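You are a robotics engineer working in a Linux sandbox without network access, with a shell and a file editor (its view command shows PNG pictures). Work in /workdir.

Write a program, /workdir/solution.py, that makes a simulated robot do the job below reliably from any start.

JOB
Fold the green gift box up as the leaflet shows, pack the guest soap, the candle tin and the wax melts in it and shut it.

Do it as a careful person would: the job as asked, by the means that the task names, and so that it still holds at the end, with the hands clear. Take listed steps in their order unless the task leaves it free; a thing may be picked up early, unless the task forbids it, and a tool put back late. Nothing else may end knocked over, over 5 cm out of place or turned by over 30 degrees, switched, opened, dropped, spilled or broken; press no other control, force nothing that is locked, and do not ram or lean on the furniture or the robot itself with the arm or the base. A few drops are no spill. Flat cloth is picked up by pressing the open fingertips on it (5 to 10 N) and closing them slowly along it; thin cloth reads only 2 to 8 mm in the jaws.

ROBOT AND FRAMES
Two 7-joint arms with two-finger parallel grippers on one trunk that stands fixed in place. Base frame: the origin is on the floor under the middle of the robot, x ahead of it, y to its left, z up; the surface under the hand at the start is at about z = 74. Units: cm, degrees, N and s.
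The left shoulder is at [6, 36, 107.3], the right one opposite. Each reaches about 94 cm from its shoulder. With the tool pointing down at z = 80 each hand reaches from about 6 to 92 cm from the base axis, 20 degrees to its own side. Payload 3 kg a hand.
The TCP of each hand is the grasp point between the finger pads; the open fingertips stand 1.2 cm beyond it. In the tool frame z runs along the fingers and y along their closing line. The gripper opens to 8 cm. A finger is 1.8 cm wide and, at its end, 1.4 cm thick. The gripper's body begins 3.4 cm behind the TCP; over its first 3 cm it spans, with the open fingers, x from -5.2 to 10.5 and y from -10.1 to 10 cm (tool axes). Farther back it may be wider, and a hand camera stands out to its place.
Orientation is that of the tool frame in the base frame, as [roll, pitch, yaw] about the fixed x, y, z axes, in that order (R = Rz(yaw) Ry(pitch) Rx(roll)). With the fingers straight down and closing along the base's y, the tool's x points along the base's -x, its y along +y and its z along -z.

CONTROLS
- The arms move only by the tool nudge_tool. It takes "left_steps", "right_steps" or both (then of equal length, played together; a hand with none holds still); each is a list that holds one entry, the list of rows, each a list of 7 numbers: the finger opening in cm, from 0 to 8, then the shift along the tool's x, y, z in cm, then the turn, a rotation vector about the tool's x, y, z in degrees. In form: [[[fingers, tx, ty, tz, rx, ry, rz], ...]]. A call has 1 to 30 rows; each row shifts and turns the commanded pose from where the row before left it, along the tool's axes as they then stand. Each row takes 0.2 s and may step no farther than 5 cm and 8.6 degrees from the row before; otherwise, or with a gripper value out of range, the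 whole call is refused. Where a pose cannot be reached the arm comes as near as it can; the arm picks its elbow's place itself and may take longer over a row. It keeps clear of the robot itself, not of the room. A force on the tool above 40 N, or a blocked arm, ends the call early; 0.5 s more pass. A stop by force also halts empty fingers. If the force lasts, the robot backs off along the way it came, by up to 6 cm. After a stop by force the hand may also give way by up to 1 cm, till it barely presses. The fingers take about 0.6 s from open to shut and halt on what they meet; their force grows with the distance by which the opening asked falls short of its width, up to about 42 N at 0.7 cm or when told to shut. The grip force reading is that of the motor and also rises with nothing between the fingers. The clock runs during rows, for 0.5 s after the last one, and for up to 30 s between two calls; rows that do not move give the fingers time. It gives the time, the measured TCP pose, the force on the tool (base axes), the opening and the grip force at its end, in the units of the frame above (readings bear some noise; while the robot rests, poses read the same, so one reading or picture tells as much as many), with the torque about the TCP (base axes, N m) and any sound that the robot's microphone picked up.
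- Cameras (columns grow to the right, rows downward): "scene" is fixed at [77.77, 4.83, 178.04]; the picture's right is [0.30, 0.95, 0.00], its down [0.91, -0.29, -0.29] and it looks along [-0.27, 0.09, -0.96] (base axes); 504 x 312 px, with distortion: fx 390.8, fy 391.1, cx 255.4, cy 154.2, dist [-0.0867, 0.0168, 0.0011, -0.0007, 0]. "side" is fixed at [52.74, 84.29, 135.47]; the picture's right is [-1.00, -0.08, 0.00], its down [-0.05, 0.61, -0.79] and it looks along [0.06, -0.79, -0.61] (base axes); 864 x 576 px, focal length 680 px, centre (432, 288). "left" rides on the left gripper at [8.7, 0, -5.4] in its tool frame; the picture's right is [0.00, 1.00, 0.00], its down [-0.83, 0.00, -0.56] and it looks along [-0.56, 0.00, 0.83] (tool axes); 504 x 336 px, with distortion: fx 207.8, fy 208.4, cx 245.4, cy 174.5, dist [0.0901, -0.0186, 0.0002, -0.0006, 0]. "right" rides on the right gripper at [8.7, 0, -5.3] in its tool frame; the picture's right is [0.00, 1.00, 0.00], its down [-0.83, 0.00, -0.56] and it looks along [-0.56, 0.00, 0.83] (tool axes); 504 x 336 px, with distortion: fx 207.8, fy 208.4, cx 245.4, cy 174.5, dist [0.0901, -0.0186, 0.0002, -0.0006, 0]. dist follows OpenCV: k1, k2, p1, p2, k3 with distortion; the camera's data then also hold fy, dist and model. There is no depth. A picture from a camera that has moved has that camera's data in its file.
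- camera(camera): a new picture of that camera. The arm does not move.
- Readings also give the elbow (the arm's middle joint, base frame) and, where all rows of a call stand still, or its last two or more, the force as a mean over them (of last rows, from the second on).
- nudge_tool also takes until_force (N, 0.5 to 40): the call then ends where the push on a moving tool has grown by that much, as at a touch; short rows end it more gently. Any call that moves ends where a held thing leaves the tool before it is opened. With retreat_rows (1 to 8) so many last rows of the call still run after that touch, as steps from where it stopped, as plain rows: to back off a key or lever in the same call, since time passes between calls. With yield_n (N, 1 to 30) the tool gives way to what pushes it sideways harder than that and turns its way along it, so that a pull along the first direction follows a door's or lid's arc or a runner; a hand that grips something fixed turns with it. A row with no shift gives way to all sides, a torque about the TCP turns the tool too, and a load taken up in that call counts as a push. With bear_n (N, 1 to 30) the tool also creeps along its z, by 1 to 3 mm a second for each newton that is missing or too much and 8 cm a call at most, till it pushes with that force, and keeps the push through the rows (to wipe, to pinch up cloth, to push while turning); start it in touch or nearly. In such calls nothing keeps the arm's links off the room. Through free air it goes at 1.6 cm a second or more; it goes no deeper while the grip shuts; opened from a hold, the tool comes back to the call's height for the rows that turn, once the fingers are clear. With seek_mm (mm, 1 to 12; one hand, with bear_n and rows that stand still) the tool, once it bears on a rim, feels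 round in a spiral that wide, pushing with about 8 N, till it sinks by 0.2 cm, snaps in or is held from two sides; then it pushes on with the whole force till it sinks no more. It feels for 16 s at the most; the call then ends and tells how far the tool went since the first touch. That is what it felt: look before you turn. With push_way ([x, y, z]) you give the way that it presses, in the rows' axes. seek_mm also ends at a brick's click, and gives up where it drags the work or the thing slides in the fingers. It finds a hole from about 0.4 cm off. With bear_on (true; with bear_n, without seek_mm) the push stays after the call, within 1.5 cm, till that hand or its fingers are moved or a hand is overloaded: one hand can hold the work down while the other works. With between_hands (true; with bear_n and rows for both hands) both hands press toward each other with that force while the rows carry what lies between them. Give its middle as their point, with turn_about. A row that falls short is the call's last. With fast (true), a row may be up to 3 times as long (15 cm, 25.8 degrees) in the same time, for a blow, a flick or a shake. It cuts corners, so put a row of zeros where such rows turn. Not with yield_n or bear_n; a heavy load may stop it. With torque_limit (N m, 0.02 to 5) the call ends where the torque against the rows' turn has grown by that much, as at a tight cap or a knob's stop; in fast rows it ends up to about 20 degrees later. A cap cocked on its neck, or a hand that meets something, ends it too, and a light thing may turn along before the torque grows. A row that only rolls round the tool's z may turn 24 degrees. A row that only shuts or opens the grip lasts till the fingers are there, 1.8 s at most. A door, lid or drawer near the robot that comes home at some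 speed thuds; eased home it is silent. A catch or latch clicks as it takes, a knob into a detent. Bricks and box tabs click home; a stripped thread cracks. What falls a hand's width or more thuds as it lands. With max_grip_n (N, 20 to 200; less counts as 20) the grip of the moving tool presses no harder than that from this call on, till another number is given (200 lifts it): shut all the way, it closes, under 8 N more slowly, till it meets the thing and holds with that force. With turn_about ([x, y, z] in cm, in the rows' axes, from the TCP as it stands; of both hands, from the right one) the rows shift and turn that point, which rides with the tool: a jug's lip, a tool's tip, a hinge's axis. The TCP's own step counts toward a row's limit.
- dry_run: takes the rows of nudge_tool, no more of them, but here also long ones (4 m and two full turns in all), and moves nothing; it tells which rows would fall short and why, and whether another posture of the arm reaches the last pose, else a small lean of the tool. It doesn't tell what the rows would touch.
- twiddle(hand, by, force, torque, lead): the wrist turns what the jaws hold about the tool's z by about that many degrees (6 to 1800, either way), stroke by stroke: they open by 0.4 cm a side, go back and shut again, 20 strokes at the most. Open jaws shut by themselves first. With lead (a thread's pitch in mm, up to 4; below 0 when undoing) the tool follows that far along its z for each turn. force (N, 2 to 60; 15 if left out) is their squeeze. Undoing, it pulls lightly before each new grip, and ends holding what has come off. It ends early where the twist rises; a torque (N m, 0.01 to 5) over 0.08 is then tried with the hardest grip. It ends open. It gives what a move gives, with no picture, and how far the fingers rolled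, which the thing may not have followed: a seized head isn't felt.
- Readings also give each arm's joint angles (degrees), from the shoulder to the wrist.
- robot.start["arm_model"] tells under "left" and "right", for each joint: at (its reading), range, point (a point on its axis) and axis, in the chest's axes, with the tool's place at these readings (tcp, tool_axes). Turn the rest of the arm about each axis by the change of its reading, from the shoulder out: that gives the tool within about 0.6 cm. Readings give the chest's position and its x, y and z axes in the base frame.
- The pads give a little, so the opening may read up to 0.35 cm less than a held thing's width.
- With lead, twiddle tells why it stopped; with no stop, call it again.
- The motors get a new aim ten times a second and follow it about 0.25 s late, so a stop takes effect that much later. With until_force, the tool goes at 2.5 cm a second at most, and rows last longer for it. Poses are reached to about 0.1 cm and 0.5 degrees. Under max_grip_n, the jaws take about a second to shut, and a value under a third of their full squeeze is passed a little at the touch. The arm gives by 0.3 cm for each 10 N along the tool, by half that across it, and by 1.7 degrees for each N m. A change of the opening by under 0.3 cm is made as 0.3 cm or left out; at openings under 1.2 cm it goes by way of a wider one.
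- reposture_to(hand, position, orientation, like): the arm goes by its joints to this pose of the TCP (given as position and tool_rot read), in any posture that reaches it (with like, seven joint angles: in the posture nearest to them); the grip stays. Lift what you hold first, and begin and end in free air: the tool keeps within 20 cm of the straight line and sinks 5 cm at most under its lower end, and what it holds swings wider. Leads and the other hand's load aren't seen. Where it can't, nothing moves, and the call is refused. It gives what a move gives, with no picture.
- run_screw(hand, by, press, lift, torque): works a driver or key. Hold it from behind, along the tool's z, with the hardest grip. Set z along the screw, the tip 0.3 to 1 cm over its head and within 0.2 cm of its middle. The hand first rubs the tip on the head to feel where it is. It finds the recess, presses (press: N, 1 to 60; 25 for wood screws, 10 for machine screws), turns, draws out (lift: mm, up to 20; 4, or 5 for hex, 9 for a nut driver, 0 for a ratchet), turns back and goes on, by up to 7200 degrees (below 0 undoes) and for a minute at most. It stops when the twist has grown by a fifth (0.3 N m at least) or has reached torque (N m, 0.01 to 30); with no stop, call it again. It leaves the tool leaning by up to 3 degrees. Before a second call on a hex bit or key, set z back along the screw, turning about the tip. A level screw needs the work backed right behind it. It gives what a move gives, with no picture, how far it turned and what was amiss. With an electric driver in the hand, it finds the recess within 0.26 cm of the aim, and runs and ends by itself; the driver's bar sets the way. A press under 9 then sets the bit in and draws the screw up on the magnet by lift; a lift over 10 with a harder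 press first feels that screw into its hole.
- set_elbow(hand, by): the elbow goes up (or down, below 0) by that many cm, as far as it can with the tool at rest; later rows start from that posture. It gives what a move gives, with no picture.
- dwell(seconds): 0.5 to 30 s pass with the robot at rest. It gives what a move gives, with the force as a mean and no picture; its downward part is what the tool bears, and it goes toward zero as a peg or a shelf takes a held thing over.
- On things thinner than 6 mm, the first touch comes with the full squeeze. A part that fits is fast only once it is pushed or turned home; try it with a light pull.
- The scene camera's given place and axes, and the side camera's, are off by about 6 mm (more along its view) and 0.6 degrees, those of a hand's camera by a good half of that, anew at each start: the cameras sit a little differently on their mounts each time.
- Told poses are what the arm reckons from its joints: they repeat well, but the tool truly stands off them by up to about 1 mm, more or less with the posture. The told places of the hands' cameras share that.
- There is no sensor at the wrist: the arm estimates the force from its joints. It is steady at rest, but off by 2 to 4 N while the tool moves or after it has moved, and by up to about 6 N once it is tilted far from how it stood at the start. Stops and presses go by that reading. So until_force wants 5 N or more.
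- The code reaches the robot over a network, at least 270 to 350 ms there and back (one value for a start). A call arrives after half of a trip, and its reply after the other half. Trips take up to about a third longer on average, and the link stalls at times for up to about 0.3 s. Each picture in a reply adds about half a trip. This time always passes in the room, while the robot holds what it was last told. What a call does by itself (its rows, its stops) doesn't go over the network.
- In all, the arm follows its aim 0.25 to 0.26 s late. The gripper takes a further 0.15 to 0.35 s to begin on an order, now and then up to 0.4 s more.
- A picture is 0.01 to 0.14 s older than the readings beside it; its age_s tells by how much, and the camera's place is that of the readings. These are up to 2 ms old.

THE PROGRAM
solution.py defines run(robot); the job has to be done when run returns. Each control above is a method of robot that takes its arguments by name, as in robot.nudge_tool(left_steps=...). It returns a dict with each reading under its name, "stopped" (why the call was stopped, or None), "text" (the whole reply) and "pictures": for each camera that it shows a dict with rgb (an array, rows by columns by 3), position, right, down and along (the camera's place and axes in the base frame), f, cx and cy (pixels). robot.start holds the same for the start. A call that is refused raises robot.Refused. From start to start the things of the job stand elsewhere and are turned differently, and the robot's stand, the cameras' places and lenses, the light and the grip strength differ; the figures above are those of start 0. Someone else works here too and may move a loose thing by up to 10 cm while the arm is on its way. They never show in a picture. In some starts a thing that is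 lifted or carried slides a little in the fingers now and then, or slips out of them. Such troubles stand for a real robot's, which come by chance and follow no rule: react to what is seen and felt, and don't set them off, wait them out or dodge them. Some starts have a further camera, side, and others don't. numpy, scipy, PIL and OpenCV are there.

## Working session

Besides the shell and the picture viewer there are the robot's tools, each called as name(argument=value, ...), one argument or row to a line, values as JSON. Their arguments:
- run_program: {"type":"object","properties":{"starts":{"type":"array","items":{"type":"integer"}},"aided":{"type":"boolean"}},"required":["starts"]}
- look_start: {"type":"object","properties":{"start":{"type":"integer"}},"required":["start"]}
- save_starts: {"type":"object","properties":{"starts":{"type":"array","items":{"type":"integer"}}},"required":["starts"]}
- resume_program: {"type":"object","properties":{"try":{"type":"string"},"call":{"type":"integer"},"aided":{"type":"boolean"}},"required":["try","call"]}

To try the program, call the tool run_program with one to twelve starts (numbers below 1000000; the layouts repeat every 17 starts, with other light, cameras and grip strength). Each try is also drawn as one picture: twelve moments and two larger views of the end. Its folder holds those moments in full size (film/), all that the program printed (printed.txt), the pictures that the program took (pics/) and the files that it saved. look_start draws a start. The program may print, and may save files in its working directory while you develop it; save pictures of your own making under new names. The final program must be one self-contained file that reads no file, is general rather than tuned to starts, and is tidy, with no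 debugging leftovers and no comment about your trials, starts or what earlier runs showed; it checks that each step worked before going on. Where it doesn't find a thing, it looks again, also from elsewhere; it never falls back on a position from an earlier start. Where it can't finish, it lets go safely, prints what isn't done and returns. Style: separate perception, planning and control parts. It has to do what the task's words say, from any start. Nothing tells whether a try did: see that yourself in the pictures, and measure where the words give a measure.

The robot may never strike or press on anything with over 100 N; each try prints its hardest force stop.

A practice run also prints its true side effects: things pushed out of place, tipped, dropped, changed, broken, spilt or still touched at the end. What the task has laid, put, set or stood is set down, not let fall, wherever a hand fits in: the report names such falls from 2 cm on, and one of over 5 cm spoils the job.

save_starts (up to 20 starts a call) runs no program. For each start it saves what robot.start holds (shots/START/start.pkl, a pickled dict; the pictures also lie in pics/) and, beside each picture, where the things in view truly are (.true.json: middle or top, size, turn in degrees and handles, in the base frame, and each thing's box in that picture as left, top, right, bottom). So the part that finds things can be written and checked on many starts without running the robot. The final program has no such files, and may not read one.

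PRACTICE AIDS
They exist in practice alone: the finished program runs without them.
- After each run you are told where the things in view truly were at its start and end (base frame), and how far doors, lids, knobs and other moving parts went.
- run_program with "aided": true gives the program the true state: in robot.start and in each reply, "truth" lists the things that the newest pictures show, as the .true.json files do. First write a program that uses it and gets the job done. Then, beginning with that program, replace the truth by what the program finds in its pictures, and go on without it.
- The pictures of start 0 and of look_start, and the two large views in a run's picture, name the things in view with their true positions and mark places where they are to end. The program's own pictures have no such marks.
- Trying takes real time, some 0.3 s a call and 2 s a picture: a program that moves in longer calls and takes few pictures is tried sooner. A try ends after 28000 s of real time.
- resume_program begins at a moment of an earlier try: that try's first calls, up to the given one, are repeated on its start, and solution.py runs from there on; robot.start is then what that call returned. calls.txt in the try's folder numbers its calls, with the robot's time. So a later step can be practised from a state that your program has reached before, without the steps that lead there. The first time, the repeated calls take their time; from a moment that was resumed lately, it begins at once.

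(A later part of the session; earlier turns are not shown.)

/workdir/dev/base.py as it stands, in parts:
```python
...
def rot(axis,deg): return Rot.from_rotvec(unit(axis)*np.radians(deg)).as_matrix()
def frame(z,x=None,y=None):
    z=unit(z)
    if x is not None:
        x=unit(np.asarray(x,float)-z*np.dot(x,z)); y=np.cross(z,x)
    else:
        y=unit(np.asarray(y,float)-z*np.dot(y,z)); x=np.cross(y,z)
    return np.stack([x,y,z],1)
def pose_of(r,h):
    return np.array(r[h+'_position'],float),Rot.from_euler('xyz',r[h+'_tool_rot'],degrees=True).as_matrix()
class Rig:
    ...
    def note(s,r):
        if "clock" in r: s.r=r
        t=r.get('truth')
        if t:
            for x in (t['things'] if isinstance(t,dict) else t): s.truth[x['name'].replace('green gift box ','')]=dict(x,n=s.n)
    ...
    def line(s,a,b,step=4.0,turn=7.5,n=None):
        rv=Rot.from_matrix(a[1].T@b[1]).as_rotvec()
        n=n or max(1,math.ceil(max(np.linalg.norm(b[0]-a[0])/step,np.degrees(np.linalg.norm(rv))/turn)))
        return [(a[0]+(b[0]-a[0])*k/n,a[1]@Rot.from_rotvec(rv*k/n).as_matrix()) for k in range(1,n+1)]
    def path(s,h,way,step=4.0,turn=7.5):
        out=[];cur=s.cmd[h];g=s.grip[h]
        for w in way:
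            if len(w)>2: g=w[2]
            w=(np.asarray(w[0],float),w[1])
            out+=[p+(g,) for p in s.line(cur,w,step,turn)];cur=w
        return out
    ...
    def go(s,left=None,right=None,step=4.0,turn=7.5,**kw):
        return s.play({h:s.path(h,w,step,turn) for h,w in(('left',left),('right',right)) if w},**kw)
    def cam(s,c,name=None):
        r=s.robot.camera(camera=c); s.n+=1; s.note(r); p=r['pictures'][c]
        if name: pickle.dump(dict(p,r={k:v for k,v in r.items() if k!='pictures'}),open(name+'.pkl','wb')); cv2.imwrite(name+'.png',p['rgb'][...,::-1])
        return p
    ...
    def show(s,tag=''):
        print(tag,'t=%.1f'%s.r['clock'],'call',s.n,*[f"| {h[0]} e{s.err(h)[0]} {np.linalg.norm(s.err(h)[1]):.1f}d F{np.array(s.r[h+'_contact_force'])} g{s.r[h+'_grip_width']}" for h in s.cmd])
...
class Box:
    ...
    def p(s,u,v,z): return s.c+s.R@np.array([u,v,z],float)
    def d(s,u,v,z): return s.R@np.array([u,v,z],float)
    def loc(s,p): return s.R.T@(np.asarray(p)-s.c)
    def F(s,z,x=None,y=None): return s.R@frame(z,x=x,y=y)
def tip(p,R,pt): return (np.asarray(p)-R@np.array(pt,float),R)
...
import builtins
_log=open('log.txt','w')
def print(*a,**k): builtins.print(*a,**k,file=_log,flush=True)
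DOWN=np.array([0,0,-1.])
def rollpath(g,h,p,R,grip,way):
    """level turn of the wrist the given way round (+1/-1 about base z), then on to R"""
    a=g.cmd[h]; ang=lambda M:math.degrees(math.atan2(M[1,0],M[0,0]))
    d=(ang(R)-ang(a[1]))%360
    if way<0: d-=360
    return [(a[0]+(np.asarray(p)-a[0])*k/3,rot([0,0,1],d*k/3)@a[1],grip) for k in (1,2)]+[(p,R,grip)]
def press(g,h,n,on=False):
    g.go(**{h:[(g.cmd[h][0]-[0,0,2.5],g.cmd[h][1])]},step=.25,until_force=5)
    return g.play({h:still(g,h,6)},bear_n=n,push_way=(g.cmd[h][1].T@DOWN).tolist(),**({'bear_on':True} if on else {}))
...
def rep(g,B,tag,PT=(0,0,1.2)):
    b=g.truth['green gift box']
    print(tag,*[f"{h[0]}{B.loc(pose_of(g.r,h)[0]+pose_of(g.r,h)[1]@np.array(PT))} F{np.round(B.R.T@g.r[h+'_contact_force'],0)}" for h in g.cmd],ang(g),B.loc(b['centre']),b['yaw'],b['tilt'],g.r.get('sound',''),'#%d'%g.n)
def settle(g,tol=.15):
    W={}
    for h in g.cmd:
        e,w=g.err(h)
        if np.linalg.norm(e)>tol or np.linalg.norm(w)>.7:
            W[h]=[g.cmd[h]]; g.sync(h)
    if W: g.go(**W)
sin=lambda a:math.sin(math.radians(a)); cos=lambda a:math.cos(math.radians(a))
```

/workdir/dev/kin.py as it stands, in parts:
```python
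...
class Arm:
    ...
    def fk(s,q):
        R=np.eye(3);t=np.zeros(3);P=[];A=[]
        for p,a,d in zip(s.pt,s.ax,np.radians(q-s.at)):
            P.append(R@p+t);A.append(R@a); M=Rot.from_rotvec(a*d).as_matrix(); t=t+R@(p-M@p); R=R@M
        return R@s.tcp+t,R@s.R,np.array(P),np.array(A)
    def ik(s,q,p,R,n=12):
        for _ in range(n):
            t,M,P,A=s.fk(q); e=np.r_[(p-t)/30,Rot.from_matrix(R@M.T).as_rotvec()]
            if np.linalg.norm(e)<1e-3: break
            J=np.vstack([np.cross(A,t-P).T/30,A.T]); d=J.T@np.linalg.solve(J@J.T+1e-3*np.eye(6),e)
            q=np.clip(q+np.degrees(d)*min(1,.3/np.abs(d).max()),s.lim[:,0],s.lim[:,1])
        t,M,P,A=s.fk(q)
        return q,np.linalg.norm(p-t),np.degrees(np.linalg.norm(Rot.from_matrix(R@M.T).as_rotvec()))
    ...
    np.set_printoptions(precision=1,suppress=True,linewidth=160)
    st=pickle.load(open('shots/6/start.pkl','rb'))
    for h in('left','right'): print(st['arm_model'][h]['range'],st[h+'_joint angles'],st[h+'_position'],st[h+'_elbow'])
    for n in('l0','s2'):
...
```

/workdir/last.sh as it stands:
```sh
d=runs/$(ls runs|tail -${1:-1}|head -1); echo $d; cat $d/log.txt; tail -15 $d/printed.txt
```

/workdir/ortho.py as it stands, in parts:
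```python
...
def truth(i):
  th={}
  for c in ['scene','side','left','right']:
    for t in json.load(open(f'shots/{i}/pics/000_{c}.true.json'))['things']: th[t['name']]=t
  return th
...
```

```bash
cd /workdir; python - <<'E'
from ortho import *
seen={}
for i in (0,6):
    for k,t in truth(i).items():
        if k not in seen: seen[k]=1; print({a:b for a,b in t.items() if a not in('box',)})
print({k:v for k,v in json.load(open('shots/0/pics/000_side.true.json')).items() if k!='things'})
E
cat > dev/e1.py <<'E'
def run(robot):
    g=Rig(robot); B=Box(g)
    R=B.F(DOWN,x=[-1,0,0])
    g.go(left=[(B.p(0,6,12),R,8),(B.p(0,6,2.5),R,8)])
    press(g,'left',15)
    g.go(left=[(g.cmd['left'][0]+[-9,11,0],g.cmd['left'][1])],step=1.5,bear_n=15); rep(g,B,'dragged')
    g.go(left=[(g.cmd['left'][0]+[0,0,12],g.cmd['left'][1])]); B=Box(g); rep(g,B,'up')
    PT=[-.9,0,1.2]; V=0; H={1:'left',-1:'right'}
    def T(s,u,z,tilt,pt=PT,gr=8):
        R=B.F([-s*sin(tilt),0,-cos(tilt)],x=[s,0,0]); return tip(B.p(s*u,V+s*1,z),R,pt)+(gr,)
    both=lambda *W,**k:g.go(left=[T(1,*w) for w in W],right=[T(-1,*w) for w in W],**k)
    g.go(left=rollpath(g,'left',*T(1,14,12,0),-1),step=5,turn=8.5)
    g.go(right=[T(-1,14,12,0)]); settle(g); g.show()
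    for s,gr in((1,8),(-1,0)):
        a,b=H[s],H[-s]; B=Box(g)
        g.go(**{a:[T(s,14,5,0,PT,gr),T(s,14,1,0,PT,gr)],b:[T(-s,0,5,15,[.9,0,1.2]),T(-s,0,1.3,15,[.9,0,1.2])]}); settle(g)
        press(g,b,20,True)
        g.go(**{a:[(g.cmd[a][0]-[0,0,2],g.cmd[a][1])]},step=.2,until_force=5); rep(g,B,'touch',PT)
        g.go(**{a:[T(s,14,0,0,PT,gr),T(s,12.6,0,0,PT,gr)]},step=.3); rep(g,B,'sq',PT)
        A=lambda a:T(s,8.15+5*cos(a)-np.interp(a,[0,15,45],[.55,.75,.75]),5*sin(a),0,PT,gr)
        for t in range(0,48,6):
            g.go(**{a:[A(t+2),A(t+4),A(t+6)]}); rep(g,B,t+6,PT)
            if g.truth[('right' if s>0 else 'left')+' side']['now']<t-6: break
        g.go(**{a:[T(s,14,3,0)]},step=.5); rep(g,B,'rel',PT)
        g.go(**{b:[T(-s,0,6,15,[.9,0,1.2])]}); rep(g,B,'rel',PT)
        both((14.5,6,0))
E
cat dev/base.py dev/e1.py > solution.py
```

```text
{'name': 'green gift box', 'centre': [54.9, 8.1, 74.1], 'size': [16.3, 17.3, 0.3], 'yaw': 4.0, 'tilt': 0, 'foot_top_z': [74.0, 74.3]}
{'name': 'guest soap', 'centre': [69.3, -9.3, 75.1], 'size': [7.0, 4.6, 2.2], 'yaw': -18.0, 'tilt': 0, 'foot_top_z': [74.0, 76.2]}
{'name': 'green gift box inside', 'top': [54.9, 8.3, 74.3], 'size': [13.6, 13.6], 'yaw': 4.0}
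{'name': 'candle tin', 'centre': [51.2, -20.0, 75.1], 'size': [5.2, 5.2, 2.2], 'yaw': -138.0, 'tilt': 0, 'foot_top_z': [74.0, 76.2]}
{'name': 'wax melts', 'centre': [61.3, -27.9, 75.0], 'size': [5.6, 3.8, 2.0], 'yaw': -2.0, 'tilt': 0, 'foot_top_z': [74.0, 76.0]}
{'name': 'green gift box right back ear', 'centre': [64.7, 20.0, 74.1], 'handles': [[64.1, 22.1, 74.1]], 'moves': 'turns', 'axis': [1.0, 0.07, 0.0], 'pivot': [65.0, 17.2, 74.1], 'now': 0.0, 'shut_open': [90.0, 0.0]}
{'name': 'green gift box back wall', 'centre': [54.1, 19.2, 74.1], 'moves': 'turns', 'axis': [1.0, 0.07, 0.0], 'pivot': [54.3, 16.7, 74.1], 'now': -0.0, 'shut_open': [90.0, 0.0]}
{'name': 'green gift box right lid wing', 'centre': [62.9, 30.9, 74.1], 'handles': [[64.3, 32.1, 74.1]], 'moves': 'turns', 'axis': [0.07, -1.0, 0.0], 'pivot': [61.0, 30.4, 74.1], 'now': 0.0, 'shut_open': [90.0, 0.0]}
{'name': 'gift box leaflet', 'centre': [83.7, 25.0, 87.3], 'size': [42.0, 19.3, 26.5], 'yaw': -107.0, 'tilt': 0, 'foot_top_z': [74.0, 100.5]}
{'name': 'green gift box lid', 'centre': [53.3, 29.9, 74.1], 'moves': 'turns', 'axis': [1.0, 0.07, 0.0], 'pivot': [53.9, 21.7, 74.1], 'now': 0.0, 'shut_open': [90.0, 0.0]}
{'name': 'green gift box right side', 'centre': [65.5, 8.9, 74.1], 'moves': 'turns', 'axis': [0.07, -1.0, 0.0], 'pivot': [63.0, 8.7, 74.1], 'now': -0.0, 'shut_open': [90.0, 0.0]}
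{'name': 'green gift box left back ear', 'centre': [43.5, 18.4, 74.1], 'handles': [[44.3, 20.6, 74.1]], 'moves': 'turns', 'axis': [1.0, 0.07, 0.0], 'pivot': [43.6, 15.6, 74.1], 'now': 0.0, 'shut_open': [90.0, 0.0]}
{'name': 'green gift box left lid wing', 'centre': [43.7, 29.5, 74.1], 'handles': [[42.1, 30.5, 74.1]], 'moves': 'turns', 'axis': [-0.07, 1.0, 0.0], 'pivot': [45.6, 29.3, 74.1], 'now': 0.0, 'shut_open': [90.0, 0.0]}
{'name': 'green gift box lid flap', 'centre': [52.6, 40.0, 74.1], 'handles': [[52.5, 41.4, 74.1]], 'moves': 'turns', 'axis': [1.0, 0.07, 0.0], 'pivot': [52.7, 38.0, 74.1], 'now': 0.0, 'shut_open': [90.0, 0.0]}
{'name': 'green gift box left side', 'centre': [44.2, 7.3, 74.1], 'moves': 'turns', 'axis': [-0.07, 1.0, 0.0], 'pivot': [46.8, 7.5, 74.1], 'now': -0.0, 'shut_open': [90.0, 0.0]}
{'name': 'green gift box inner wall', 'centre': [56.1, -8.7, 74.1], 'handles': [[56.2, -10.3, 74.1]], 'moves': 'turns', 'axis': [-1.0, -0.07, 0.0], 'pivot': [55.9, -6.2, 74.1], 'now': 0.0, 'shut_open': [90.0, 0.0]}
{'name': 'green gift box front wall', 'centre': [57.5, -16.2, 74.1], 'moves': 'turns', 'axis': [-1.0, 0.04, 0.0], 'pivot': [57.6, -13.6, 74.1], 'now': -0.0, 'shut_open': [90.0, 0.0]}
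{'name': 'green gift box right front ear', 'centre': [68.2, -16.7, 74.1], 'handles': [[67.7, -18.9, 74.1]], 'moves': 'turns', 'axis': [-1.0, 0.04, 0.0], 'pivot': [68.4, -13.7, 74.1], 'now': -0.0, 'shut_open': [90.0, 0.0]}
{'time_s': 0.0}
```

run_program(
  starts=[6],
  aided=true,
)

```text
start 6: the program ran to its end; ended at 64 s after 32 calls; force stops 0; side effects: none; picture: runs/022_start6/film.png
truly, at the start (base frame, cm): green gift box middle [58.0, -5.0, 74.1], turned -2.0 degrees; guest soap middle [44.0, -22.3, 75.1], turned -26.0 degrees; green gift box inside top [58.0, -4.8, 74.3], turned -2.0 degrees; candle tin middle [64.4, -35.8, 75.1], turned -15.0 degrees; wax melts middle [46.7, -32.6, 75.0], turned 111.0 degrees; green gift box back wall middle [58.5, 6.2, 74.1], turned to -0.0 degrees (shut 90.0, open 0.0); green gift box right back ear middle [69.1, 5.7, 74.1], turned to 0.0 degrees (shut 90.0, open 0.0); green gift box right side middle [68.7, -5.4, 74.1], turned to -0.0 degrees (shut 90.0, open 0.0); green gift box lid middle [58.9, 16.8, 74.1], turned to 0.0 degrees (shut 90.0, open 0.0); green gift box left back ear middle [47.8, 6.6, 74.1], turned to 0.0 degrees (shut 90.0, open 0.0); green gift box right lid wing middle [68.6, 16.7, 74.1], turned to 0.0 degrees (shut 90.0, open 0.0); green gift box left side middle [47.4, -4.5, 74.1], turned to -0.0 degrees (shut 90.0, open 0.0); green gift box left lid wing middle [49.3, 17.6, 74.1], turned to 0.0 degrees (shut 90.0, open 0.0); green gift box front wall middle [57.5, -16.2, 74.1], turned to -0.0 degrees (shut 90.0, open 0.0); gift box leaflet middle [89.5, 11.9, 87.3], turned -103.0 degrees; green gift box right front ear middle [68.2, -16.7, 74.1], turned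 to -0.0 degrees (shut 90.0, open 0.0)
truly, at the end (base frame, cm): green gift box middle [50.8, 3.3, 74.2], turned -1.0 degrees; guest soap middle [43.9, -22.3, 75.1], turned -25.0 degrees; green gift box inside top [50.8, 3.5, 74.3], turned -1.0 degrees; candle tin middle [64.4, -35.8, 75.1], turned -15.0 degrees; wax melts middle [46.7, -32.6, 75.0], turned 111.0 degrees; green gift box right side middle [61.5, 3.1, 74.2], turned to 0.8 degrees (shut 90.0, open 0.0); green gift box left side middle [40.1, 3.6, 74.2], turned to 0.0 degrees (shut 90.0, open 0.0); green gift box right back ear middle [61.7, 14.2, 74.2], turned to 0.0 degrees (shut 90.0, open 0.0); green gift box left front ear middle [39.9, -7.7, 74.2], turned to 0.0 degrees (shut 90.0, open 0.0); green gift box right front ear middle [61.2, -8.2, 74.2], turned to 0.0 degrees (shut 90.0, open 0.0); green gift box left back ear middle [40.4, 14.7, 74.2], turned to 0.0 degrees (shut 90.0, open 0.0); green gift box back wall middle [51.1, 14.5, 74.2], turned to 0.0 degrees (shut 90.0, open 0.0); green gift box front wall middle [50.5, -7.8, 74.2], turned to 0.0 degrees (shut 90.0, open 0.0); green gift box wall top middle [50.4, -10.7, 74.2], turned to 0.0 degrees (shut 90.0, open 0.0); green gift box right lid wing middle [61.0, 25.2, 74.2], turned to 0.1 degrees (shut 90.0, open 0.0); gift box leaflet middle [89.5, 11.9, 87.3], turned -103.0 degrees
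truly, parts that move: green gift box back wall turns from 90 (shut) to 0 (open) degrees: -0 at the start, -0 to -0 on the way, 0 at the end; green gift box right back ear turns from 90 (shut) to 0 (open) degrees: 0 at the start, 0 to 0 on the way, 0 at the end; green gift box right side turns from 90 (shut) to 0 (open) degrees: -0 at the start, -0 to 5.1 on the way, 0.8 at the end; green gift box lid turns from 90 (shut) to 0 (open) degrees: 0 at the start, 0 to 0 on the way, -0 at the end; green gift box left back ear turns from 90 (shut) to 0 (open) degrees: 0 at the start, 0 to 0 on the way, 0 at the end; green gift box right lid wing turns from 90 (shut) to 0 (open) degrees: 0 at the start, 0 to 0.1 on the way, 0.1 at the end; green gift box left side turns from 90 (shut) to 0 (open) degrees: -0 at the start, -0 to -0 on the way, 0 at the end; green gift box left lid wing turns from 90 (shut) to 0 (open) degrees: 0 at the start, 0 to 0.1 on the way, 0.1 at the end
```

```bash
cd /workdir; sh last.sh
```

```text
runs/022_start6
dragged l[-8.97 16.46  0.35] F[ 4. -5. 13.] r[ -7.63 -45.01  25.29] F[ 0.  1. -0.] {} [-7.28  7.95  0.1 ] -2.0 0  #4
up l[-1.85  8.67 11.69] F[-1. -1.  1.] r[ -0.25 -53.03  25.3 ] F[ 0.  1. -0.] {} [0.  0.  0.2] -2.0 0  #5
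 t=21.2 call 8 | l e[-0.02  0.03  0.05] 0.1d F[-1.8  0.5 -0.3] g8.0 | r e[ 0.05 -0.04  0.  ] 0.2d F[ 1.5  1.4 -0.6] g8.0
   extra {'right hand out of reach, approached as far as the arm can': 'row 4 (row 4: the arm would meet the other arm; short by 1.5 cm and 1.0 degrees)'}
   extra {'right hand out of reach, approached as far as the arm can': 'row 1 (row 1: the arm would meet the other arm; short by 3.6 cm and 2.0 degrees)'}
touch l[13.99  0.94  0.07] F[-1.  0.  1.] r[-3.24 -1.04  0.65] F[-0. -6. 19.] {} [0.  0.  0.1] -2.0 0  #13
sq l[12.96  1.17  0.1 ] F[ 9.  0. -0.] r[-3.38 -0.95  0.64] F[-3. -4. 20.] {'right side': 0.5} [-0.2   0.09  0.1 ] -1.0 0  #14
6 l[12.91  1.17  0.55] F[10. -1. -2.] r[-3.42 -0.94  0.63] F[-4. -4. 19.] {'right side': 5.1} [-0.2   0.09  0.1 ] -1.0 0  #15
12 l[12.35  1.13  0.98] F[-1. -0. -0.] r[-3.42 -0.93  0.64] F[-4. -4. 19.] {'right side': 0.8} [-0.2   0.09  0.1 ] -1.0 0  #16
18 l[12.17  1.11  1.53] F[-0. -0.  0.] r[-3.41 -0.93  0.64] F[-4. -4. 20.] {'right side': 0.8} [-0.2   0.09  0.1 ] -1.0 0  #17
rel l[14.04  1.05  2.97] F[-1.  1.  0.] r[-3.41 -0.93  0.64] F[-3. -4. 19.] {'right side': 0.8} [-0.2   0.09  0.1 ] -1.0 0  #18
   extra {'right hand out of reach, approached as far as the arm can': 'row 2 (row 2: the arm would meet the other arm; short by 3.4 cm and 2.0 degrees)'}
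rel l[14.05  1.05  2.93] F[-1.  1.  1.] r[-0.8  -0.98  2.45] F[-0. -0.  0.] {'right side': 0.8} [-0.2   0.09  0.2 ] -1.0 0  #19
   extra {'right hand out of reach, approached as far as the arm can': 'row 2 (row 2: the arm would meet the other arm; short by 2.2 cm and 1.0 degrees)'}
touch l[-1.61  1.1   0.79] F[-7.  5. 19.] r[-15.79  -1.02  -2.4 ] F[-2.  1.  0.] {'right side': 0.8} [0.1 0.  0.1] -1.0 0  #25
   extra {'right hand out of reach, approached as far as the arm can': 'row 9 (row 9: the arm would meet the other arm; short by 0.3 cm and 0.0 degrees)'}
sq l[-1.6   1.09  0.79] F[-6.  6. 21.] r[-15.73  -1.05  -1.89] F[-12.   1.  -5.] {'right side': 0.8} [ 0.1 -0.1  0.1] -1.0 0  #26
6 l[-1.57  1.1   0.78] F[-6.  6. 21.] r[-15.73  -1.05  -1.89] F[-12.   1.  -5.] {'right side': 0.8} [ 0.1 -0.1  0.1] -1.0 0  #27
12 l[-1.57  1.1   0.78] F[-6.  6. 21.] r[-15.73  -1.05  -1.89] F[-12.   1.  -5.] {'right side': 0.8} [ 0.1 -0.1  0.1] -1.0 0  #28
18 l[-1.57  1.09  0.78] F[-5.  6. 21.] r[-15.73  -1.05  -1.89] F[-12.   1.  -5.] {'right side': 0.8} [ 0.1 -0.1  0.1] -1.0 0  #29
rel l[-1.56  1.09  0.78] F[-5.  6. 21.] r[-16.95  -1.08  -0.1 ] F[ 1.  1. -0.] {'right side': 0.8} [ 0.1 -0.1  0.1] -1.0 0  #30
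rel l[-1.74  1.03  5.63] F[-0.  1.  0.] r[-16.91  -1.07  -0.12] F[0. 1. 0.] {'right side': 0.8} [ 0.1 -0.1  0.2] -1.0 0  #31
```

```bash
cd /workdir; cat >> dev/base.py <<'E'
HS={'left':1,'right':-1}
def drag(g,x,y,yaw):
    for k in range(2):
        B=Box(g); d=np.array([x,y,74])-B.c; da=yaw-g.truth['green gift box']['yaw']
        if np.linalg.norm(d)<1.5 and abs(da)<3: break
        R=B.F(DOWN,x=[-1,0,0]); p=B.p(0,6,2.5)
        if k==0: g.go(left=[(p+[0,0,9],R,8)])
        g.go(left=[(p,R,8)]); press(g,'left',16)
        M=rot([0,0,1],da); q=np.array([x,y,74])+M@(p-B.c); e=g.cmd['left'][0]; m=(q-p)*[1.2,1.2,0]
        g.go(left=[(e+m,rot([0,0,1],da*1.2)@R)],step=1.5,turn=3,bear_n=16)
        g.go(left=[(g.cmd['left'][0]+[0,0,2],g.cmd['left'][1])])
    g.go(left=[(g.cmd['left'][0]+[0,0,10],g.cmd['left'][1])])
PW=[.9,-1.35,1.2]
def WP(B,h,u,z,over=0,c=3,lean=22,d=2.8):
    s=HS[h]; R=B.R@rot([0,1,0],-s*over)@frame([0,-s*sin(lean),-cos(lean)],x=[0,s,0])
    return tip(B.p(s*u,c+s*d,z),R,PW)+(0,)
E
cat > dev/e1.py <<'E'
def run(robot):
    g=Rig(robot); drag(g,49,6,0); B=Box(g); rep(g,B,'dragged')
    both=lambda *W,**k:g.go(left=[WP(B,'left',*w) for w in W],right=[WP(B,'right',*w) for w in W],**k)
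    O=8
    both((14,9,O)); settle(g); both((14,1,O)); settle(g); g.show(); z0={}
    for h in g.cmd:
        g.go(**{h:[(g.cmd[h][0]-[0,0,2],g.cmd[h][1])]},step=.2,until_force=5); rep(g,B,'touch',PW)
        z0[h]=B.loc(pose_of(g.r,h)[0]+pose_of(g.r,h)[1]@PW)[2]
    both=lambda *W,**k:g.go(**{h:[WP(B,h,w[0],w[1]+z0[h],*w[2:]) for w in W] for h in g.cmd},**k)
    both((14,-.05,O))
    both((12.7,-.05,O),step=.3); rep(g,B,'sq',PW)
    both((12.6,0.3,O),(12.2,.3,O),step=.15); rep(g,B,'sq',PW); g.cam('side','s1')
    for a in range(6,60,6):
        def A(a):
            i=np.interp(a,[15,45],[1.0,.8]); return (8.15+(5-i)*cos(a)+.15*sin(a),.15+(5-i*.7)*sin(a)-.15*cos(a),O)
        both(A(a-2),A(a),A(a+2)); rep(g,B,a+2,PW)
        if a>10 and g.truth['left side']['now']<a-12: break
    g.cam('side','s2')
    both((14,3,0),step=.5); rep(g,B,'rel',PW)
E
cat dev/base.py dev/e1.py > solution.py
```

```text
(no output)
```

run_program(
  starts=[6],
  aided=true,
)

```text
start 6: the program ran to its end; ended at 43 s after 26 calls; force stops 0; side effects: none; picture: runs/023_start6/film.png
truly, at the start (base frame, cm): green gift box middle [58.0, -5.0, 74.1], turned -2.0 degrees; guest soap middle [44.0, -22.3, 75.1], turned -26.0 degrees; green gift box inside top [58.0, -4.8, 74.3], turned -2.0 degrees; candle tin middle [64.4, -35.8, 75.1], turned -15.0 degrees; wax melts middle [46.7, -32.6, 75.0], turned 111.0 degrees; green gift box back wall middle [58.5, 6.2, 74.1], turned to -0.0 degrees (shut 90.0, open 0.0); green gift box right back ear middle [69.1, 5.7, 74.1], turned to 0.0 degrees (shut 90.0, open 0.0); green gift box right side middle [68.7, -5.4, 74.1], turned to -0.0 degrees (shut 90.0, open 0.0); green gift box lid middle [58.9, 16.8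, 74.1], turned to 0.0 degrees (shut 90.0, open 0.0); green gift box left back ear middle [47.8, 6.6, 74.1], turned to 0.0 degrees (shut 90.0, open 0.0); green gift box right lid wing middle [68.6, 16.7, 74.1], turned to 0.0 degrees (shut 90.0, open 0.0); green gift box left side middle [47.4, -4.5, 74.1], turned to -0.0 degrees (shut 90.0, open 0.0); green gift box left lid wing middle [49.3, 17.6, 74.1], turned to 0.0 degrees (shut 90.0, open 0.0); green gift box front wall middle [57.5, -16.2, 74.1], turned to -0.0 degrees (shut 90.0, open 0.0); gift box leaflet middle [89.5, 11.9, 87.3], turned -103.0 degrees; green gift box right front ear middle [68.2, -16.7, 74.1], turned to -0.0 degrees (shut 90.0, open 0.0)
truly, at the end (base frame, cm): green gift box middle [49.2, 5.5, 74.2], turned 0.0 degrees; guest soap middle [43.9, -22.3, 75.1], turned -25.0 degrees; green gift box inside top [49.2, 5.6, 74.3], turned 0.0 degrees; candle tin middle [64.4, -35.8, 75.1], turned -15.0 degrees; wax melts middle [46.7, -32.6, 75.0], turned 111.0 degrees; green gift box left side middle [38.5, 5.5, 74.2], turned to 0.1 degrees (shut 90.0, open 0.0); green gift box right back ear middle [59.9, 16.6, 74.2], turned to 1.3 degrees (shut 90.0, open 0.0); green gift box right side middle [59.9, 5.4, 74.2], turned to 0.1 degrees (shut 90.0, open 0.0); green gift box left back ear middle [38.6, 16.6, 74.2], turned to 1.4 degrees (shut 90.0, open 0.0); green gift box back wall middle [49.2, 16.6, 74.2], turned to 0.1 degrees (shut 90.0, open 0.0); green gift box right front ear middle [59.8, -5.8, 74.2], turned to 0.0 degrees (shut 90.0, open 0.0); green gift box right lid wing middle [58.9, 27.6, 74.2], turned to 0.1 degrees (shut 90.0, open 0.0); green gift box front wall middle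 [49.2, -5.7, 74.2], turned to -0.0 degrees (shut 90.0, open 0.0); green gift box wall top middle [49.1, -8.5, 74.2], turned to 0.0 degrees (shut 90.0, open 0.0); green gift box left lid wing middle [39.6, 27.7, 74.2], turned to 0.0 degrees (shut 90.0, open 0.0); green gift box lid middle [49.3, 27.3, 74.2], turned to -0.1 degrees (shut 90.0, open 0.0)
truly, parts that move: green gift box back wall turns from 90 (shut) to 0 (open) degrees: -0 at the start, -1.5 to 0.1 on the way, 0.1 at the end; green gift box right back ear turns from 90 (shut) to 0 (open) degrees: 0 at the start, 0 to 1.3 on the way, 1.3 at the end; green gift box right side turns from 90 (shut) to 0 (open) degrees: -0 at the start, -0 to 0.1 on the way, 0.1 at the end; green gift box lid turns from 90 (shut) to 0 (open) degrees: 0 at the start, -0.6 to 0 on the way, -0.1 at the end; green gift box left back ear turns from 90 (shut) to 0 (open) degrees: 0 at the start, 0 to 1.4 on the way, 1.4 at the end; green gift box right lid wing turns from 90 (shut) to 0 (open) degrees: 0 at the start, 0 to 0.1 on the way, 0.1 at the end; green gift box left side turns from 90 (shut) to 0 (open) degrees: -0 at the start, -0 to 0.1 on the way, 0.1 at the end; green gift box left lid wing turns from 90 (shut) to 0 (open) degrees: 0 at the start, 0 to 0 on the way, 0 at the end
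```

```bash
cd /workdir; sh last.sh
```

```text
runs/023_start6
dragged l[-0.79  7.04 11.75] F[-1.  1. -0.] r[ -0.49 -55.26  25.3 ] F[ 1.  1. -1.] {} [0.  0.  0.1] 0.0 0  #12
 t=26.3 call 15 | l e[-0.07  0.    0.01] 0.2d F[-1.1 -0.6  1.8] g0.0 | r e[0.07 0.04 0.09] 0.2d F[ 1.2  1.1 -1.3] g0.0
touch l[13.89  5.75  0.05] F[-1. -0.  2.] r[-14.     0.22   1.05] F[ 1.  1. -1.] {} [0.  0.  0.1] 0.0 0  #16
touch l[13.91  5.75  0.05] F[-1. -0.  2.] r[-13.99   0.23   0.02] F[ 2. -1.  1.] {} [0.  0.  0.1] 0.0 0  #17
sq l[12.97  5.97  0.03] F[ 6. -0.  1.] r[-13.15   0.23   0.04] F[-9. -2.  6.] {} [-0.1  0.1  0.2] 0.0 0  #19
sq l[12.84  6.09  0.56] F[15.  2.  0.] r[-13.03   0.26   0.07] F[-15.  -2.  -1.] {} [-0.1  0.2  0.4] 1.0 1  #20
8 l[12.87  6.12  0.82] F[17.  3.  0.] r[-12.96   0.26   0.34] F[-16.  -2.  -1.] {'back wall': -0.9} [0.  0.2 0.7] 1.0 1  #22
14 l[12.79  6.14  1.3 ] F[18.  3. -0.] r[-12.98   0.23   0.73] F[-17.  -2.  -3.] {'back wall': -1.5, 'lid': -0.5} [-0.1  0.2  1.1] 1.0 1  #23
20 l[12.85  6.15  1.82] F[18.  4.  0.] r[-12.92   0.25   1.17] F[-18.  -2.  -2.] {'back wall': -1.5, 'lid': -0.6} [0.  0.2 1.6] 1.0 1  #24
rel l[13.95  5.78  3.03] F[-2. -0.  1.] r[-13.97   0.23   3.07] F[ 1.  1. -1.] {'right back ear': 1.3, 'lid': -0.6, 'left back ear': 1.4} [-0.1 -0.1  0.2] 0.0 0  #26
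```

```bash
cd /workdir; cat > dev/comp.py <<'E'
import sys; sys.path.insert(0,'dev')
from kin import *
import builtins
src=open('dev/base.py').read().replace("_log=open('log.txt','w')","_log=sys.stdout"); exec(src)
st=pickle.load(open('shots/6/start.pkl','rb'))
class BB(Box):
    def __init__(s,x,y,yaw): s.c=np.array([x,y,74.]); s.R=rot([0,0,1],yaw)
B=BB(49.3,5.3,0)
K=np.array([600,600,600,600,250,150,50.])
for h,F in(('left',[16,2,-1]),('right',[-16,-3,0])):
    a=Arm(st,h); q=np.array(st[h+'_joint angles']); p0,R0,_,_=a.fk(q); p,R,_=WP(B,h,12.2,.3,8)
    g=Rig.__new__(Rig)
    for w in g.line((p0,R0),(p,R)): q,e,r=a.ik(q,*w)
    t,M,P,A=a.fk(q); c=t+M@PW
    J=np.vstack([np.cross(A,c-P).T/100,A.T]); C=J@np.diag(1/K)@J.T
    print(h,q,e,r); print(C[:3,:3]*1000); print('defl',C[:3,:3]@F*100, np.degrees(np.diag(C)[3:]))
E
python dev/comp.py
```

```text
left [-10.23  46.28  30.35 118.48  -7.81   7.82 -74.35] 0.0008876242847002172 0.0006553254744406263
[[ 1.07  0.37  0.64]
 [ 0.37  1.17 -0.23]
 [ 0.64 -0.23  0.77]]
defl [1.71 0.85 0.91] [0.13 0.68 1.34]
right [ 27.41  33.49  27.66 133.52  52.62   6.48 -90.91] 0.0015470976969126718 0.002699574030658688
[[ 1.37 -0.24  0.42]
 [-0.24  0.78  0.38]
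 [ 0.42  0.38  0.55]]
defl [-2.12  0.15 -0.79] [0.12 0.64 1.38]
```

```bash
cd /workdir; sed -n '/^class Arm/,/^if __name__/p' dev/kin.py | head -n -1 >> dev/base.py; cat >> dev/base.py <<'E'
KJ=np.array([1550,1550,1550,1550,500,300,50.])
def loaded(g,h,p,R,grip,loads):
    if not hasattr(g,'arm'): g.arm={k:Arm(g.robot.start if 'arm_model' in g.robot.start else MODEL,k) for k in HS}
    t,M,P,A=g.arm[h].fk(np.array(g.r[h+'_joint angles'])); J=np.vstack([np.cross(A,t-P).T/100,A.T])
    w=sum(np.r_[F,np.cross(R@np.array(pt,float)/100,F)] for pt,F in loads); d=J@(J.T@w/KJ)
    return p-100*d[:3],Rot.from_rotvec(-d[3:]).as_matrix()@R,grip
DATA=[]
_play=Rig.play
def play(s,paths,**kw):
    r=_play(s,paths,**kw)
    if not r['stopped'] and not kw:
        DATA.append({h:(s.cmd[h],pose_of(r,h),r[h+'_contact_force'],r[h+'_torque'],r[h+'_joint angles']) for h in paths}); pickle.dump(DATA,open('data.pkl','wb'))
    return r
Rig.play=play
def pt_of(g,B,h,pt): p,R=pose_of(g.r,h); return B.loc(p+R@np.array(pt,float))
def pad(B,h,u,z,roll=0,gr=8,c=3,lean=22,d=2.8):
    s=HS[h]; R=B.R@rot([0,1,0],-s*roll)@frame([0,-s*sin(lean),-cos(lean)],x=[0,s,0])
    return tip(B.p(s*u,c+s*d,z),R,[.9,gr/2,1.2])+(gr,)
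E
python - <<'E'
import pickle
s=pickle.load(open('/workdir/shots/6/start.pkl','rb'))
open('/workdir/dev/base.py','a').write('MODEL=%r\n'%{k:s[k] for k in('arm_model','chest axes','chest position')})
E
cat > dev/e1.py <<'E'
def run(robot):
    g=Rig(robot); drag(g,49,6,0); B=Box(g); rep(g,B,'dragged')
    PO=[.9,4,1.2]; PI=[.9,-5.15,1.2]
    def P(h,u,z,roll,H=0,V=0,N=0):
        s=HS[h]; return loaded(g,h,*pad(B,h,u,z,roll),[(PO,B.d(s*H,0,V)),(PI,B.d(0,0,N))])
    both=lambda *W,**k:g.go(**{h:[P(h,*w) for w in W] for h in HS},**k)
    def rp(t): rep(g,B,t,PO); print('      inner',*[pt_of(g,B,h,PI) for h in HS])
    both((14,9,-4)); settle(g); both((14,1,-4)); settle(g); g.show()
    both((14,.03,-4,0,4),step=.3); rp('down')
    both((13.15,.03,-4,0,4),(13.15,.03,-4,8,4),step=.3); rp('sq')
    both((13.15,.03,-1.7,8,3,3),(13.15,.03,-1.7,20,2,6),step=.3,turn=1); rp('sq'); g.cam('side','s1')
    def A(a,F=20):
        M=min(1.9*a,24+.22*a); m=math.degrees(math.asin(M/5/F)); z=.18+5*sin(a)-.15*cos(a)
        return (8.15+5*cos(a)+.15*sin(a),z,math.degrees(math.asin((z-.33)/9.15)),F*cos(a-m),F*sin(a-m),6)
    for a in range(0,42,6):
        both(A(a+2),A(a+4),A(a+6)); rp(a+6)
        if a>5 and g.truth['left side']['now']<a-8: break
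    g.cam('side','s2')
    both((14,3,10),step=.5); rp('rel')
E
cat dev/base.py dev/e1.py > solution.py
```

```text
(no output)
```

run_program(
  starts=[6],
  aided=true,
)

```text
start 6: the program ran to its end; ended at 39 s after 24 calls; force stops 0; side effects: none; picture: runs/024_start6/film.png
truly, at the start (base frame, cm): green gift box middle [58.0, -5.0, 74.1], turned -2.0 degrees; guest soap middle [44.0, -22.3, 75.1], turned -26.0 degrees; green gift box inside top [58.0, -4.8, 74.3], turned -2.0 degrees; candle tin middle [64.4, -35.8, 75.1], turned -15.0 degrees; wax melts middle [46.7, -32.6, 75.0], turned 111.0 degrees; green gift box back wall middle [58.5, 6.2, 74.1], turned to -0.0 degrees (shut 90.0, open 0.0); green gift box right back ear middle [69.1, 5.7, 74.1], turned to 0.0 degrees (shut 90.0, open 0.0); green gift box right side middle [68.7, -5.4, 74.1], turned to -0.0 degrees (shut 90.0, open 0.0); green gift box lid middle [58.9, 16.8, 74.1], turned to 0.0 degrees (shut 90.0, open 0.0); green gift box left back ear middle [47.8, 6.6, 74.1], turned to 0.0 degrees (shut 90.0, open 0.0); green gift box right lid wing middle [68.6, 16.7, 74.1], turned to 0.0 degrees (shut 90.0, open 0.0); green gift box left side middle [47.4, -4.5, 74.1], turned to -0.0 degrees (shut 90.0, open 0.0); green gift box left lid wing middle [49.3, 17.6, 74.1], turned to 0.0 degrees (shut 90.0, open 0.0); green gift box front wall middle [57.5, -16.2, 74.1], turned to -0.0 degrees (shut 90.0, open 0.0); gift box leaflet middle [89.5, 11.9, 87.3], turned -103.0 degrees; green gift box right front ear middle [68.2, -16.7, 74.1], turned to -0.0 degrees (shut 90.0, open 0.0)
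truly, at the end (base frame, cm): green gift box middle [49.2, 4.3, 74.2], turned 1.0 degrees; green gift box inside top [49.2, 4.5, 74.3], turned 1.0 degrees; candle tin middle [64.4, -35.8, 75.1], turned -15.0 degrees; wax melts middle [46.7, -32.6, 75.0], turned 111.0 degrees; green gift box left side middle [38.7, 4.2, 74.9], turned to 18.0 degrees (shut 90.0, open 0.0); green gift box right side middle [59.8, 4.4, 74.8], turned to 15.9 degrees (shut 90.0, open 0.0); green gift box right back ear middle [59.7, 15.5, 74.8], turned to 0.0 degrees (shut 90.0, open 0.0); green gift box left back ear middle [38.6, 15.3, 74.9], turned to 0.0 degrees (shut 90.0, open 0.0); green gift box back wall middle [49.1, 15.5, 74.1], turned to -0.0 degrees (shut 90.0, open 0.0); green gift box front wall middle [49.3, -6.9, 74.2], turned to 0.1 degrees (shut 90.0, open 0.0); green gift box right front ear middle [59.9, -6.8, 74.8], turned to 0.0 degrees (shut 90.0, open 0.0); green gift box right lid wing middle [58.6, 26.6, 74.2], turned to 0.1 degrees (shut 90.0, open 0.0); green gift box wall top middle [49.3, -9.7, 74.2], turned to 0.0 degrees (shut 90.0, open 0.0); green gift box lid middle [49.0, 26.1, 74.1], turned to -0.0 degrees (shut 90.0, open 0.0); green gift box inner wall middle [49.4, -12.5, 74.2], turned to 0.0 degrees (shut 90.0, open 0.0); green gift box left lid wing middle [39.4, 26.4, 74.2], turned to 0.0 degrees (shut 90.0, open 0.0)
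truly, parts that move: green gift box back wall turns from 90 (shut) to 0 (open) degrees: -0 at the start, -0 to -0 on the way, -0 at the end; green gift box right back ear turns from 90 (shut) to 0 (open) degrees: 0 at the start, 0 to 0 on the way, 0 at the end; green gift box right side turns from 90 (shut) to 0 (open) degrees: -0 at the start, -0 to 38.9 on the way, 15.9 at the end; green gift box lid turns from 90 (shut) to 0 (open) degrees: 0 at the start, 0 to 0 on the way, -0 at the end; green gift box left back ear turns from 90 (shut) to 0 (open) degrees: 0 at the start, 0 to 0 on the way, 0 at the end; green gift box right lid wing turns from 90 (shut) to 0 (open) degrees: 0 at the start, 0 to 0.1 on the way, 0.1 at the end; green gift box left side turns from 90 (shut) to 0 (open) degrees: -0 at the start, -0 to 42.7 on the way, 18 at the end; green gift box left lid wing turns from 90 (shut) to 0 (open) degrees: 0 at the start, 0 to 0.1 on the way, 0 at the end
```

```bash
cd /workdir; sh last.sh
```

```text
runs/024_start6
dragged l[-2.25  9.61 11.5 ] F[-1. -1.  1.] r[ -0.67 -54.3   25.29] F[ 1. -0. -1.] {} [0.  0.  0.2] 0.0 0  #7
 t=20.2 call 11 | l e[-0.02 -0.02  0.  ] 0.4d F[-1.2 -0.7  0.6] g8.0 | r e[-0.08 -0.01 -0.09] 0.1d F[-0.2  2.  -0.2] g8.0
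down l[13.82  5.8   0.13] F[-3. -0.  6.] r[-14.14   0.21   0.05] F[-0.  3.  3.] {} [0.  0.  0.2] 0.0 0  #12
      inner [4.69 5.82 0.72] [-5.01  0.21  0.68]
sq l[13.13  5.85  0.14] F[ 7. -1.  7.] r[-13.11   0.08   0.12] F[-8.  0.  3.] {} [0.  0.  0.2] 0.0 0  #13
      inner [3.99 5.85 0.67] [-3.98  0.07  0.74]
sq l[13.06  5.89  0.09] F[18.  0.  9.] r[-13.09  -0.1    0.1 ] F[-18.   1.   2.] {} [ 0.  -0.1  0.1] 0.0 0  #14
      inner [3.91 5.9  0.35] [-3.95 -0.1   0.38]
6 l[13.01  5.91  0.41] F[17.  2.  5.] r[-13.1   -0.1    0.49] F[-17.  -2.   0.] {'right side': 3.9, 'left side': 5.0} [-0.1 -0.1  0.1] 0.0 0  #16
      inner [3.86 5.92 0.3 ] [-3.95 -0.15  0.31]
12 l[12.9   5.97  0.85] F[16.  5.  7.] r[-13.07  -0.08   1.02] F[-17.  -3.   0.] {'right side': 9.1, 'left side': 10.8} [-0.1 -0.1  0.1] 1.0 0  #17
      inner [3.77 5.99 0.26] [-3.94 -0.12  0.34]
18 l[12.81  5.97  1.36] F[18.  4.  8.] r[-12.95  -0.14   1.58] F[-17.  -5.   3.] {'right side': 14.9, 'left side': 17.4} [-0.1 -0.1  0.1] 1.0 0  #18
      inner [3.73 5.95 0.24] [-3.88 -0.14  0.35]
24 l[12.63  5.99  1.85] F[18.  2.  6.] r[-12.77  -0.1    2.08] F[-19.  -4.   4.] {'right side': 20.7, 'left side': 23.3} [-0.1 -0.1  0.1] 1.0 0  #19
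      inner [3.62 5.97 0.26] [-3.78 -0.14  0.38]
30 l[12.42  5.98  2.34] F[18.  2.  8.] r[-12.52  -0.11   2.57] F[-17.  -3.   4.] {'right side': 26.7, 'left side': 30.0} [-0.1 -0.1  0.1] 1.0 0  #20
      inner [3.51 5.98 0.28] [-3.64 -0.14  0.38]
36 l[12.11  5.96  2.83] F[17.  3. 10.] r[-12.24  -0.09   3.08] F[-17.  -3.   8.] {'right side': 33.1, 'left side': 36.5} [-0.1 -0.1  0.1] 1.0 0  #21
      inner [3.33 5.96 0.29] [-3.49 -0.15  0.42]
42 l[11.82  5.94  3.26] F[17.  1. 11.] r[-11.88  -0.08   3.5 ] F[-15.   1.   9.] {'right side': 38.9, 'left side': 42.6} [-0.1 -0.1  0.1] 1.0 0  #22
      inner [3.16 5.94 0.31] [-3.26 -0.12  0.43]
rel l[13.95  5.68  3.06] F[-1. -0.  1.] r[-14.08   0.24   3.02] F[ 0.  2. -1.] {'right side': 15.9, 'left side': 18.0} [-0.3 -0.3  0.2] 1.0 0  #24
      inner [4.94 5.7  1.48] [-5.07  0.22  1.44]
```

```bash
cd /workdir; cat > dev/e2.py <<'E'
def run(robot):
    g=Rig(robot); B=Box(g); G=3.4; PO=[.9,G/2,1.2]
    def P(h,u,z,H=0,V=0):
        s=HS[h]; return loaded(g,h,*pad(B,h,u,z,0,G,lean=25),[(PO,B.d(s*H,0,V))])
    both=lambda *W,**k:g.go(**{h:[P(h,*w) for w in W] for h in HS},**k)
    def rp(t): rep(g,B,t,PO)
    def A(a,on=1,out=0):
        M=on*(24+.22*a)
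        if a<=90: return (8.15+5*cos(a)+.15*sin(a)+out,.15+5*sin(a)-.15*cos(a)-np.interp(a,[15,45],[.5,.8]),M/5/max(sin(a),.5),2*on)
        return (8.15+4.2*cos(a)+(.15+out)*sin(a),.15+4.2*sin(a)-(.15+out)*cos(a),M/4.2*sin(a),-M/4.2*cos(a))
    both((14.2,3.5)); both(A(17,0,1)); settle(g); both(A(17,0)); rp('in'); now=17
    for top in (70,100,120,140,155,170):
        both(*[A(a,min(1,(a-now)/25)) for a in list(np.arange(now+4,top-2,5))+[top]],step=1); rp(top)
        if top==170: g.cam('side','s1')
        lo=.6*(top-17)-12
        both(*[A(a,max(0,(a-lo-12)/(top-lo-12))) for a in np.arange(top-4,lo,-6)],step=1); rp('   rel')
        now=g.truth['left side']['now']
    g.n+=1;g.note(robot.dwell(seconds=20)); rp('')
    both((11,9)); g.cam('side','s2')
E
cat dev/base.py dev/e2.py > solution.py
```

```text
(no output)
```

resume_program(
  try="024_start6",
  call=24,
  aided=true,
)

```text
start 6: the program ran to its end; ended at 110 s after 19 calls; force stops 1, the hardest at 43 N; side effects: none; picture: runs/025_start6/film.png
truly, at the start (base frame, cm): green gift box middle [58.0, -5.0, 74.1], turned -2.0 degrees; guest soap middle [44.0, -22.3, 75.1], turned -26.0 degrees; green gift box inside top [58.0, -4.8, 74.3], turned -2.0 degrees; candle tin middle [64.4, -35.8, 75.1], turned -15.0 degrees; wax melts middle [46.7, -32.6, 75.0], turned 111.0 degrees; green gift box back wall middle [58.5, 6.2, 74.1], turned to -0.0 degrees (shut 90.0, open 0.0); green gift box right back ear middle [69.1, 5.7, 74.1], turned to 0.0 degrees (shut 90.0, open 0.0); green gift box right side middle [68.7, -5.4, 74.1], turned to -0.0 degrees (shut 90.0, open 0.0); green gift box lid middle [58.9, 16.8, 74.1], turned to 0.0 degrees (shut 90.0, open 0.0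); green gift box left back ear middle [47.8, 6.6, 74.1], turned to 0.0 degrees (shut 90.0, open 0.0); green gift box right lid wing middle [68.6, 16.7, 74.1], turned to 0.0 degrees (shut 90.0, open 0.0); green gift box left side middle [47.4, -4.5, 74.1], turned to -0.0 degrees (shut 90.0, open 0.0); green gift box left lid wing middle [49.3, 17.6, 74.1], turned to 0.0 degrees (shut 90.0, open 0.0); green gift box front wall middle [57.5, -16.2, 74.1], turned to -0.0 degrees (shut 90.0, open 0.0); gift box leaflet middle [89.5, 11.9, 87.3], turned -103.0 degrees; green gift box right front ear middle [68.2, -16.7, 74.1], turned to -0.0 degrees (shut 90.0, open 0.0)
truly, at the end (base frame, cm): green gift box middle [50.2, 3.6, 74.2], turned 19.0 degrees; guest soap middle [43.9, -22.3, 75.1], turned -25.0 degrees; green gift box inside top [50.1, 3.8, 74.3], turned 19.0 degrees; candle tin middle [64.4, -35.8, 75.1], turned -15.0 degrees; wax melts middle [46.7, -32.6, 75.0], turned 111.0 degrees; green gift box right side middle [58.2, 6.4, 76.6], turned to 82.5 degrees (shut 90.0, open 0.0); green gift box left side middle [42.2, 0.9, 76.7], turned to 83.7 degrees (shut 90.0, open 0.0); green gift box left back ear middle [38.3, 11.2, 76.6], turned to -6.8 degrees (shut 90.0, open 0.0); green gift box right back ear middle [54.7, 16.9, 76.6], turned to -2.8 degrees (shut 90.0, open 0.0); green gift box back wall middle [46.5, 14.2, 74.2], turned to -0.0 degrees (shut 90.0, open 0.0); green gift box right front ear middle [62.0, -4.2, 76.6], turned to -2.7 degrees (shut 90.0, open 0.0); green gift box front wall middle [53.8, -6.9, 74.2], turned to 0.0 degrees (shut 90.0, open 0.0); green gift box left lid wing middle [33.8, 21.4, 74.2], turned to 0.1 degrees (shut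 90.0, open 0.0); green gift box right lid wing middle [52.0, 27.7, 74.2], turned to 0.2 degrees (shut 90.0, open 0.0); green gift box lid middle [43.0, 24.2, 74.1], turned to 0.0 degrees (shut 90.0, open 0.0); green gift box wall top middle [54.8, -9.6, 74.2], turned to 0.0 degrees (shut 90.0, open 0.0)
truly, parts that move: green gift box back wall turns from 90 (shut) to 0 (open) degrees: -0 at the start, -0.1 to 0.5 on the way, -0 at the end; green gift box right back ear turns from 90 (shut) to 0 (open) degrees: 0 at the start, -9.3 to 0 on the way, -2.8 at the end; green gift box right side turns from 90 (shut) to 0 (open) degrees: -0 at the start, -0 to 141.5 on the way, 82.5 at the end; green gift box lid turns from 90 (shut) to 0 (open) degrees: 0 at the start, 0 to 0 on the way, 0 at the end; green gift box left back ear turns from 90 (shut) to 0 (open) degrees: 0 at the start, -14.7 to 0 on the way, -6.8 at the end; green gift box right lid wing turns from 90 (shut) to 0 (open) degrees: 0 at the start, 0 to 0.2 on the way, 0.2 at the end; green gift box left side turns from 90 (shut) to 0 (open) degrees: -0 at the start, -0 to 143.2 on the way, 83.7 at the end; green gift box left lid wing turns from 90 (shut) to 0 (open) degrees: 0 at the start, 0 to 0.1 on the way, 0.1 at the end
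```

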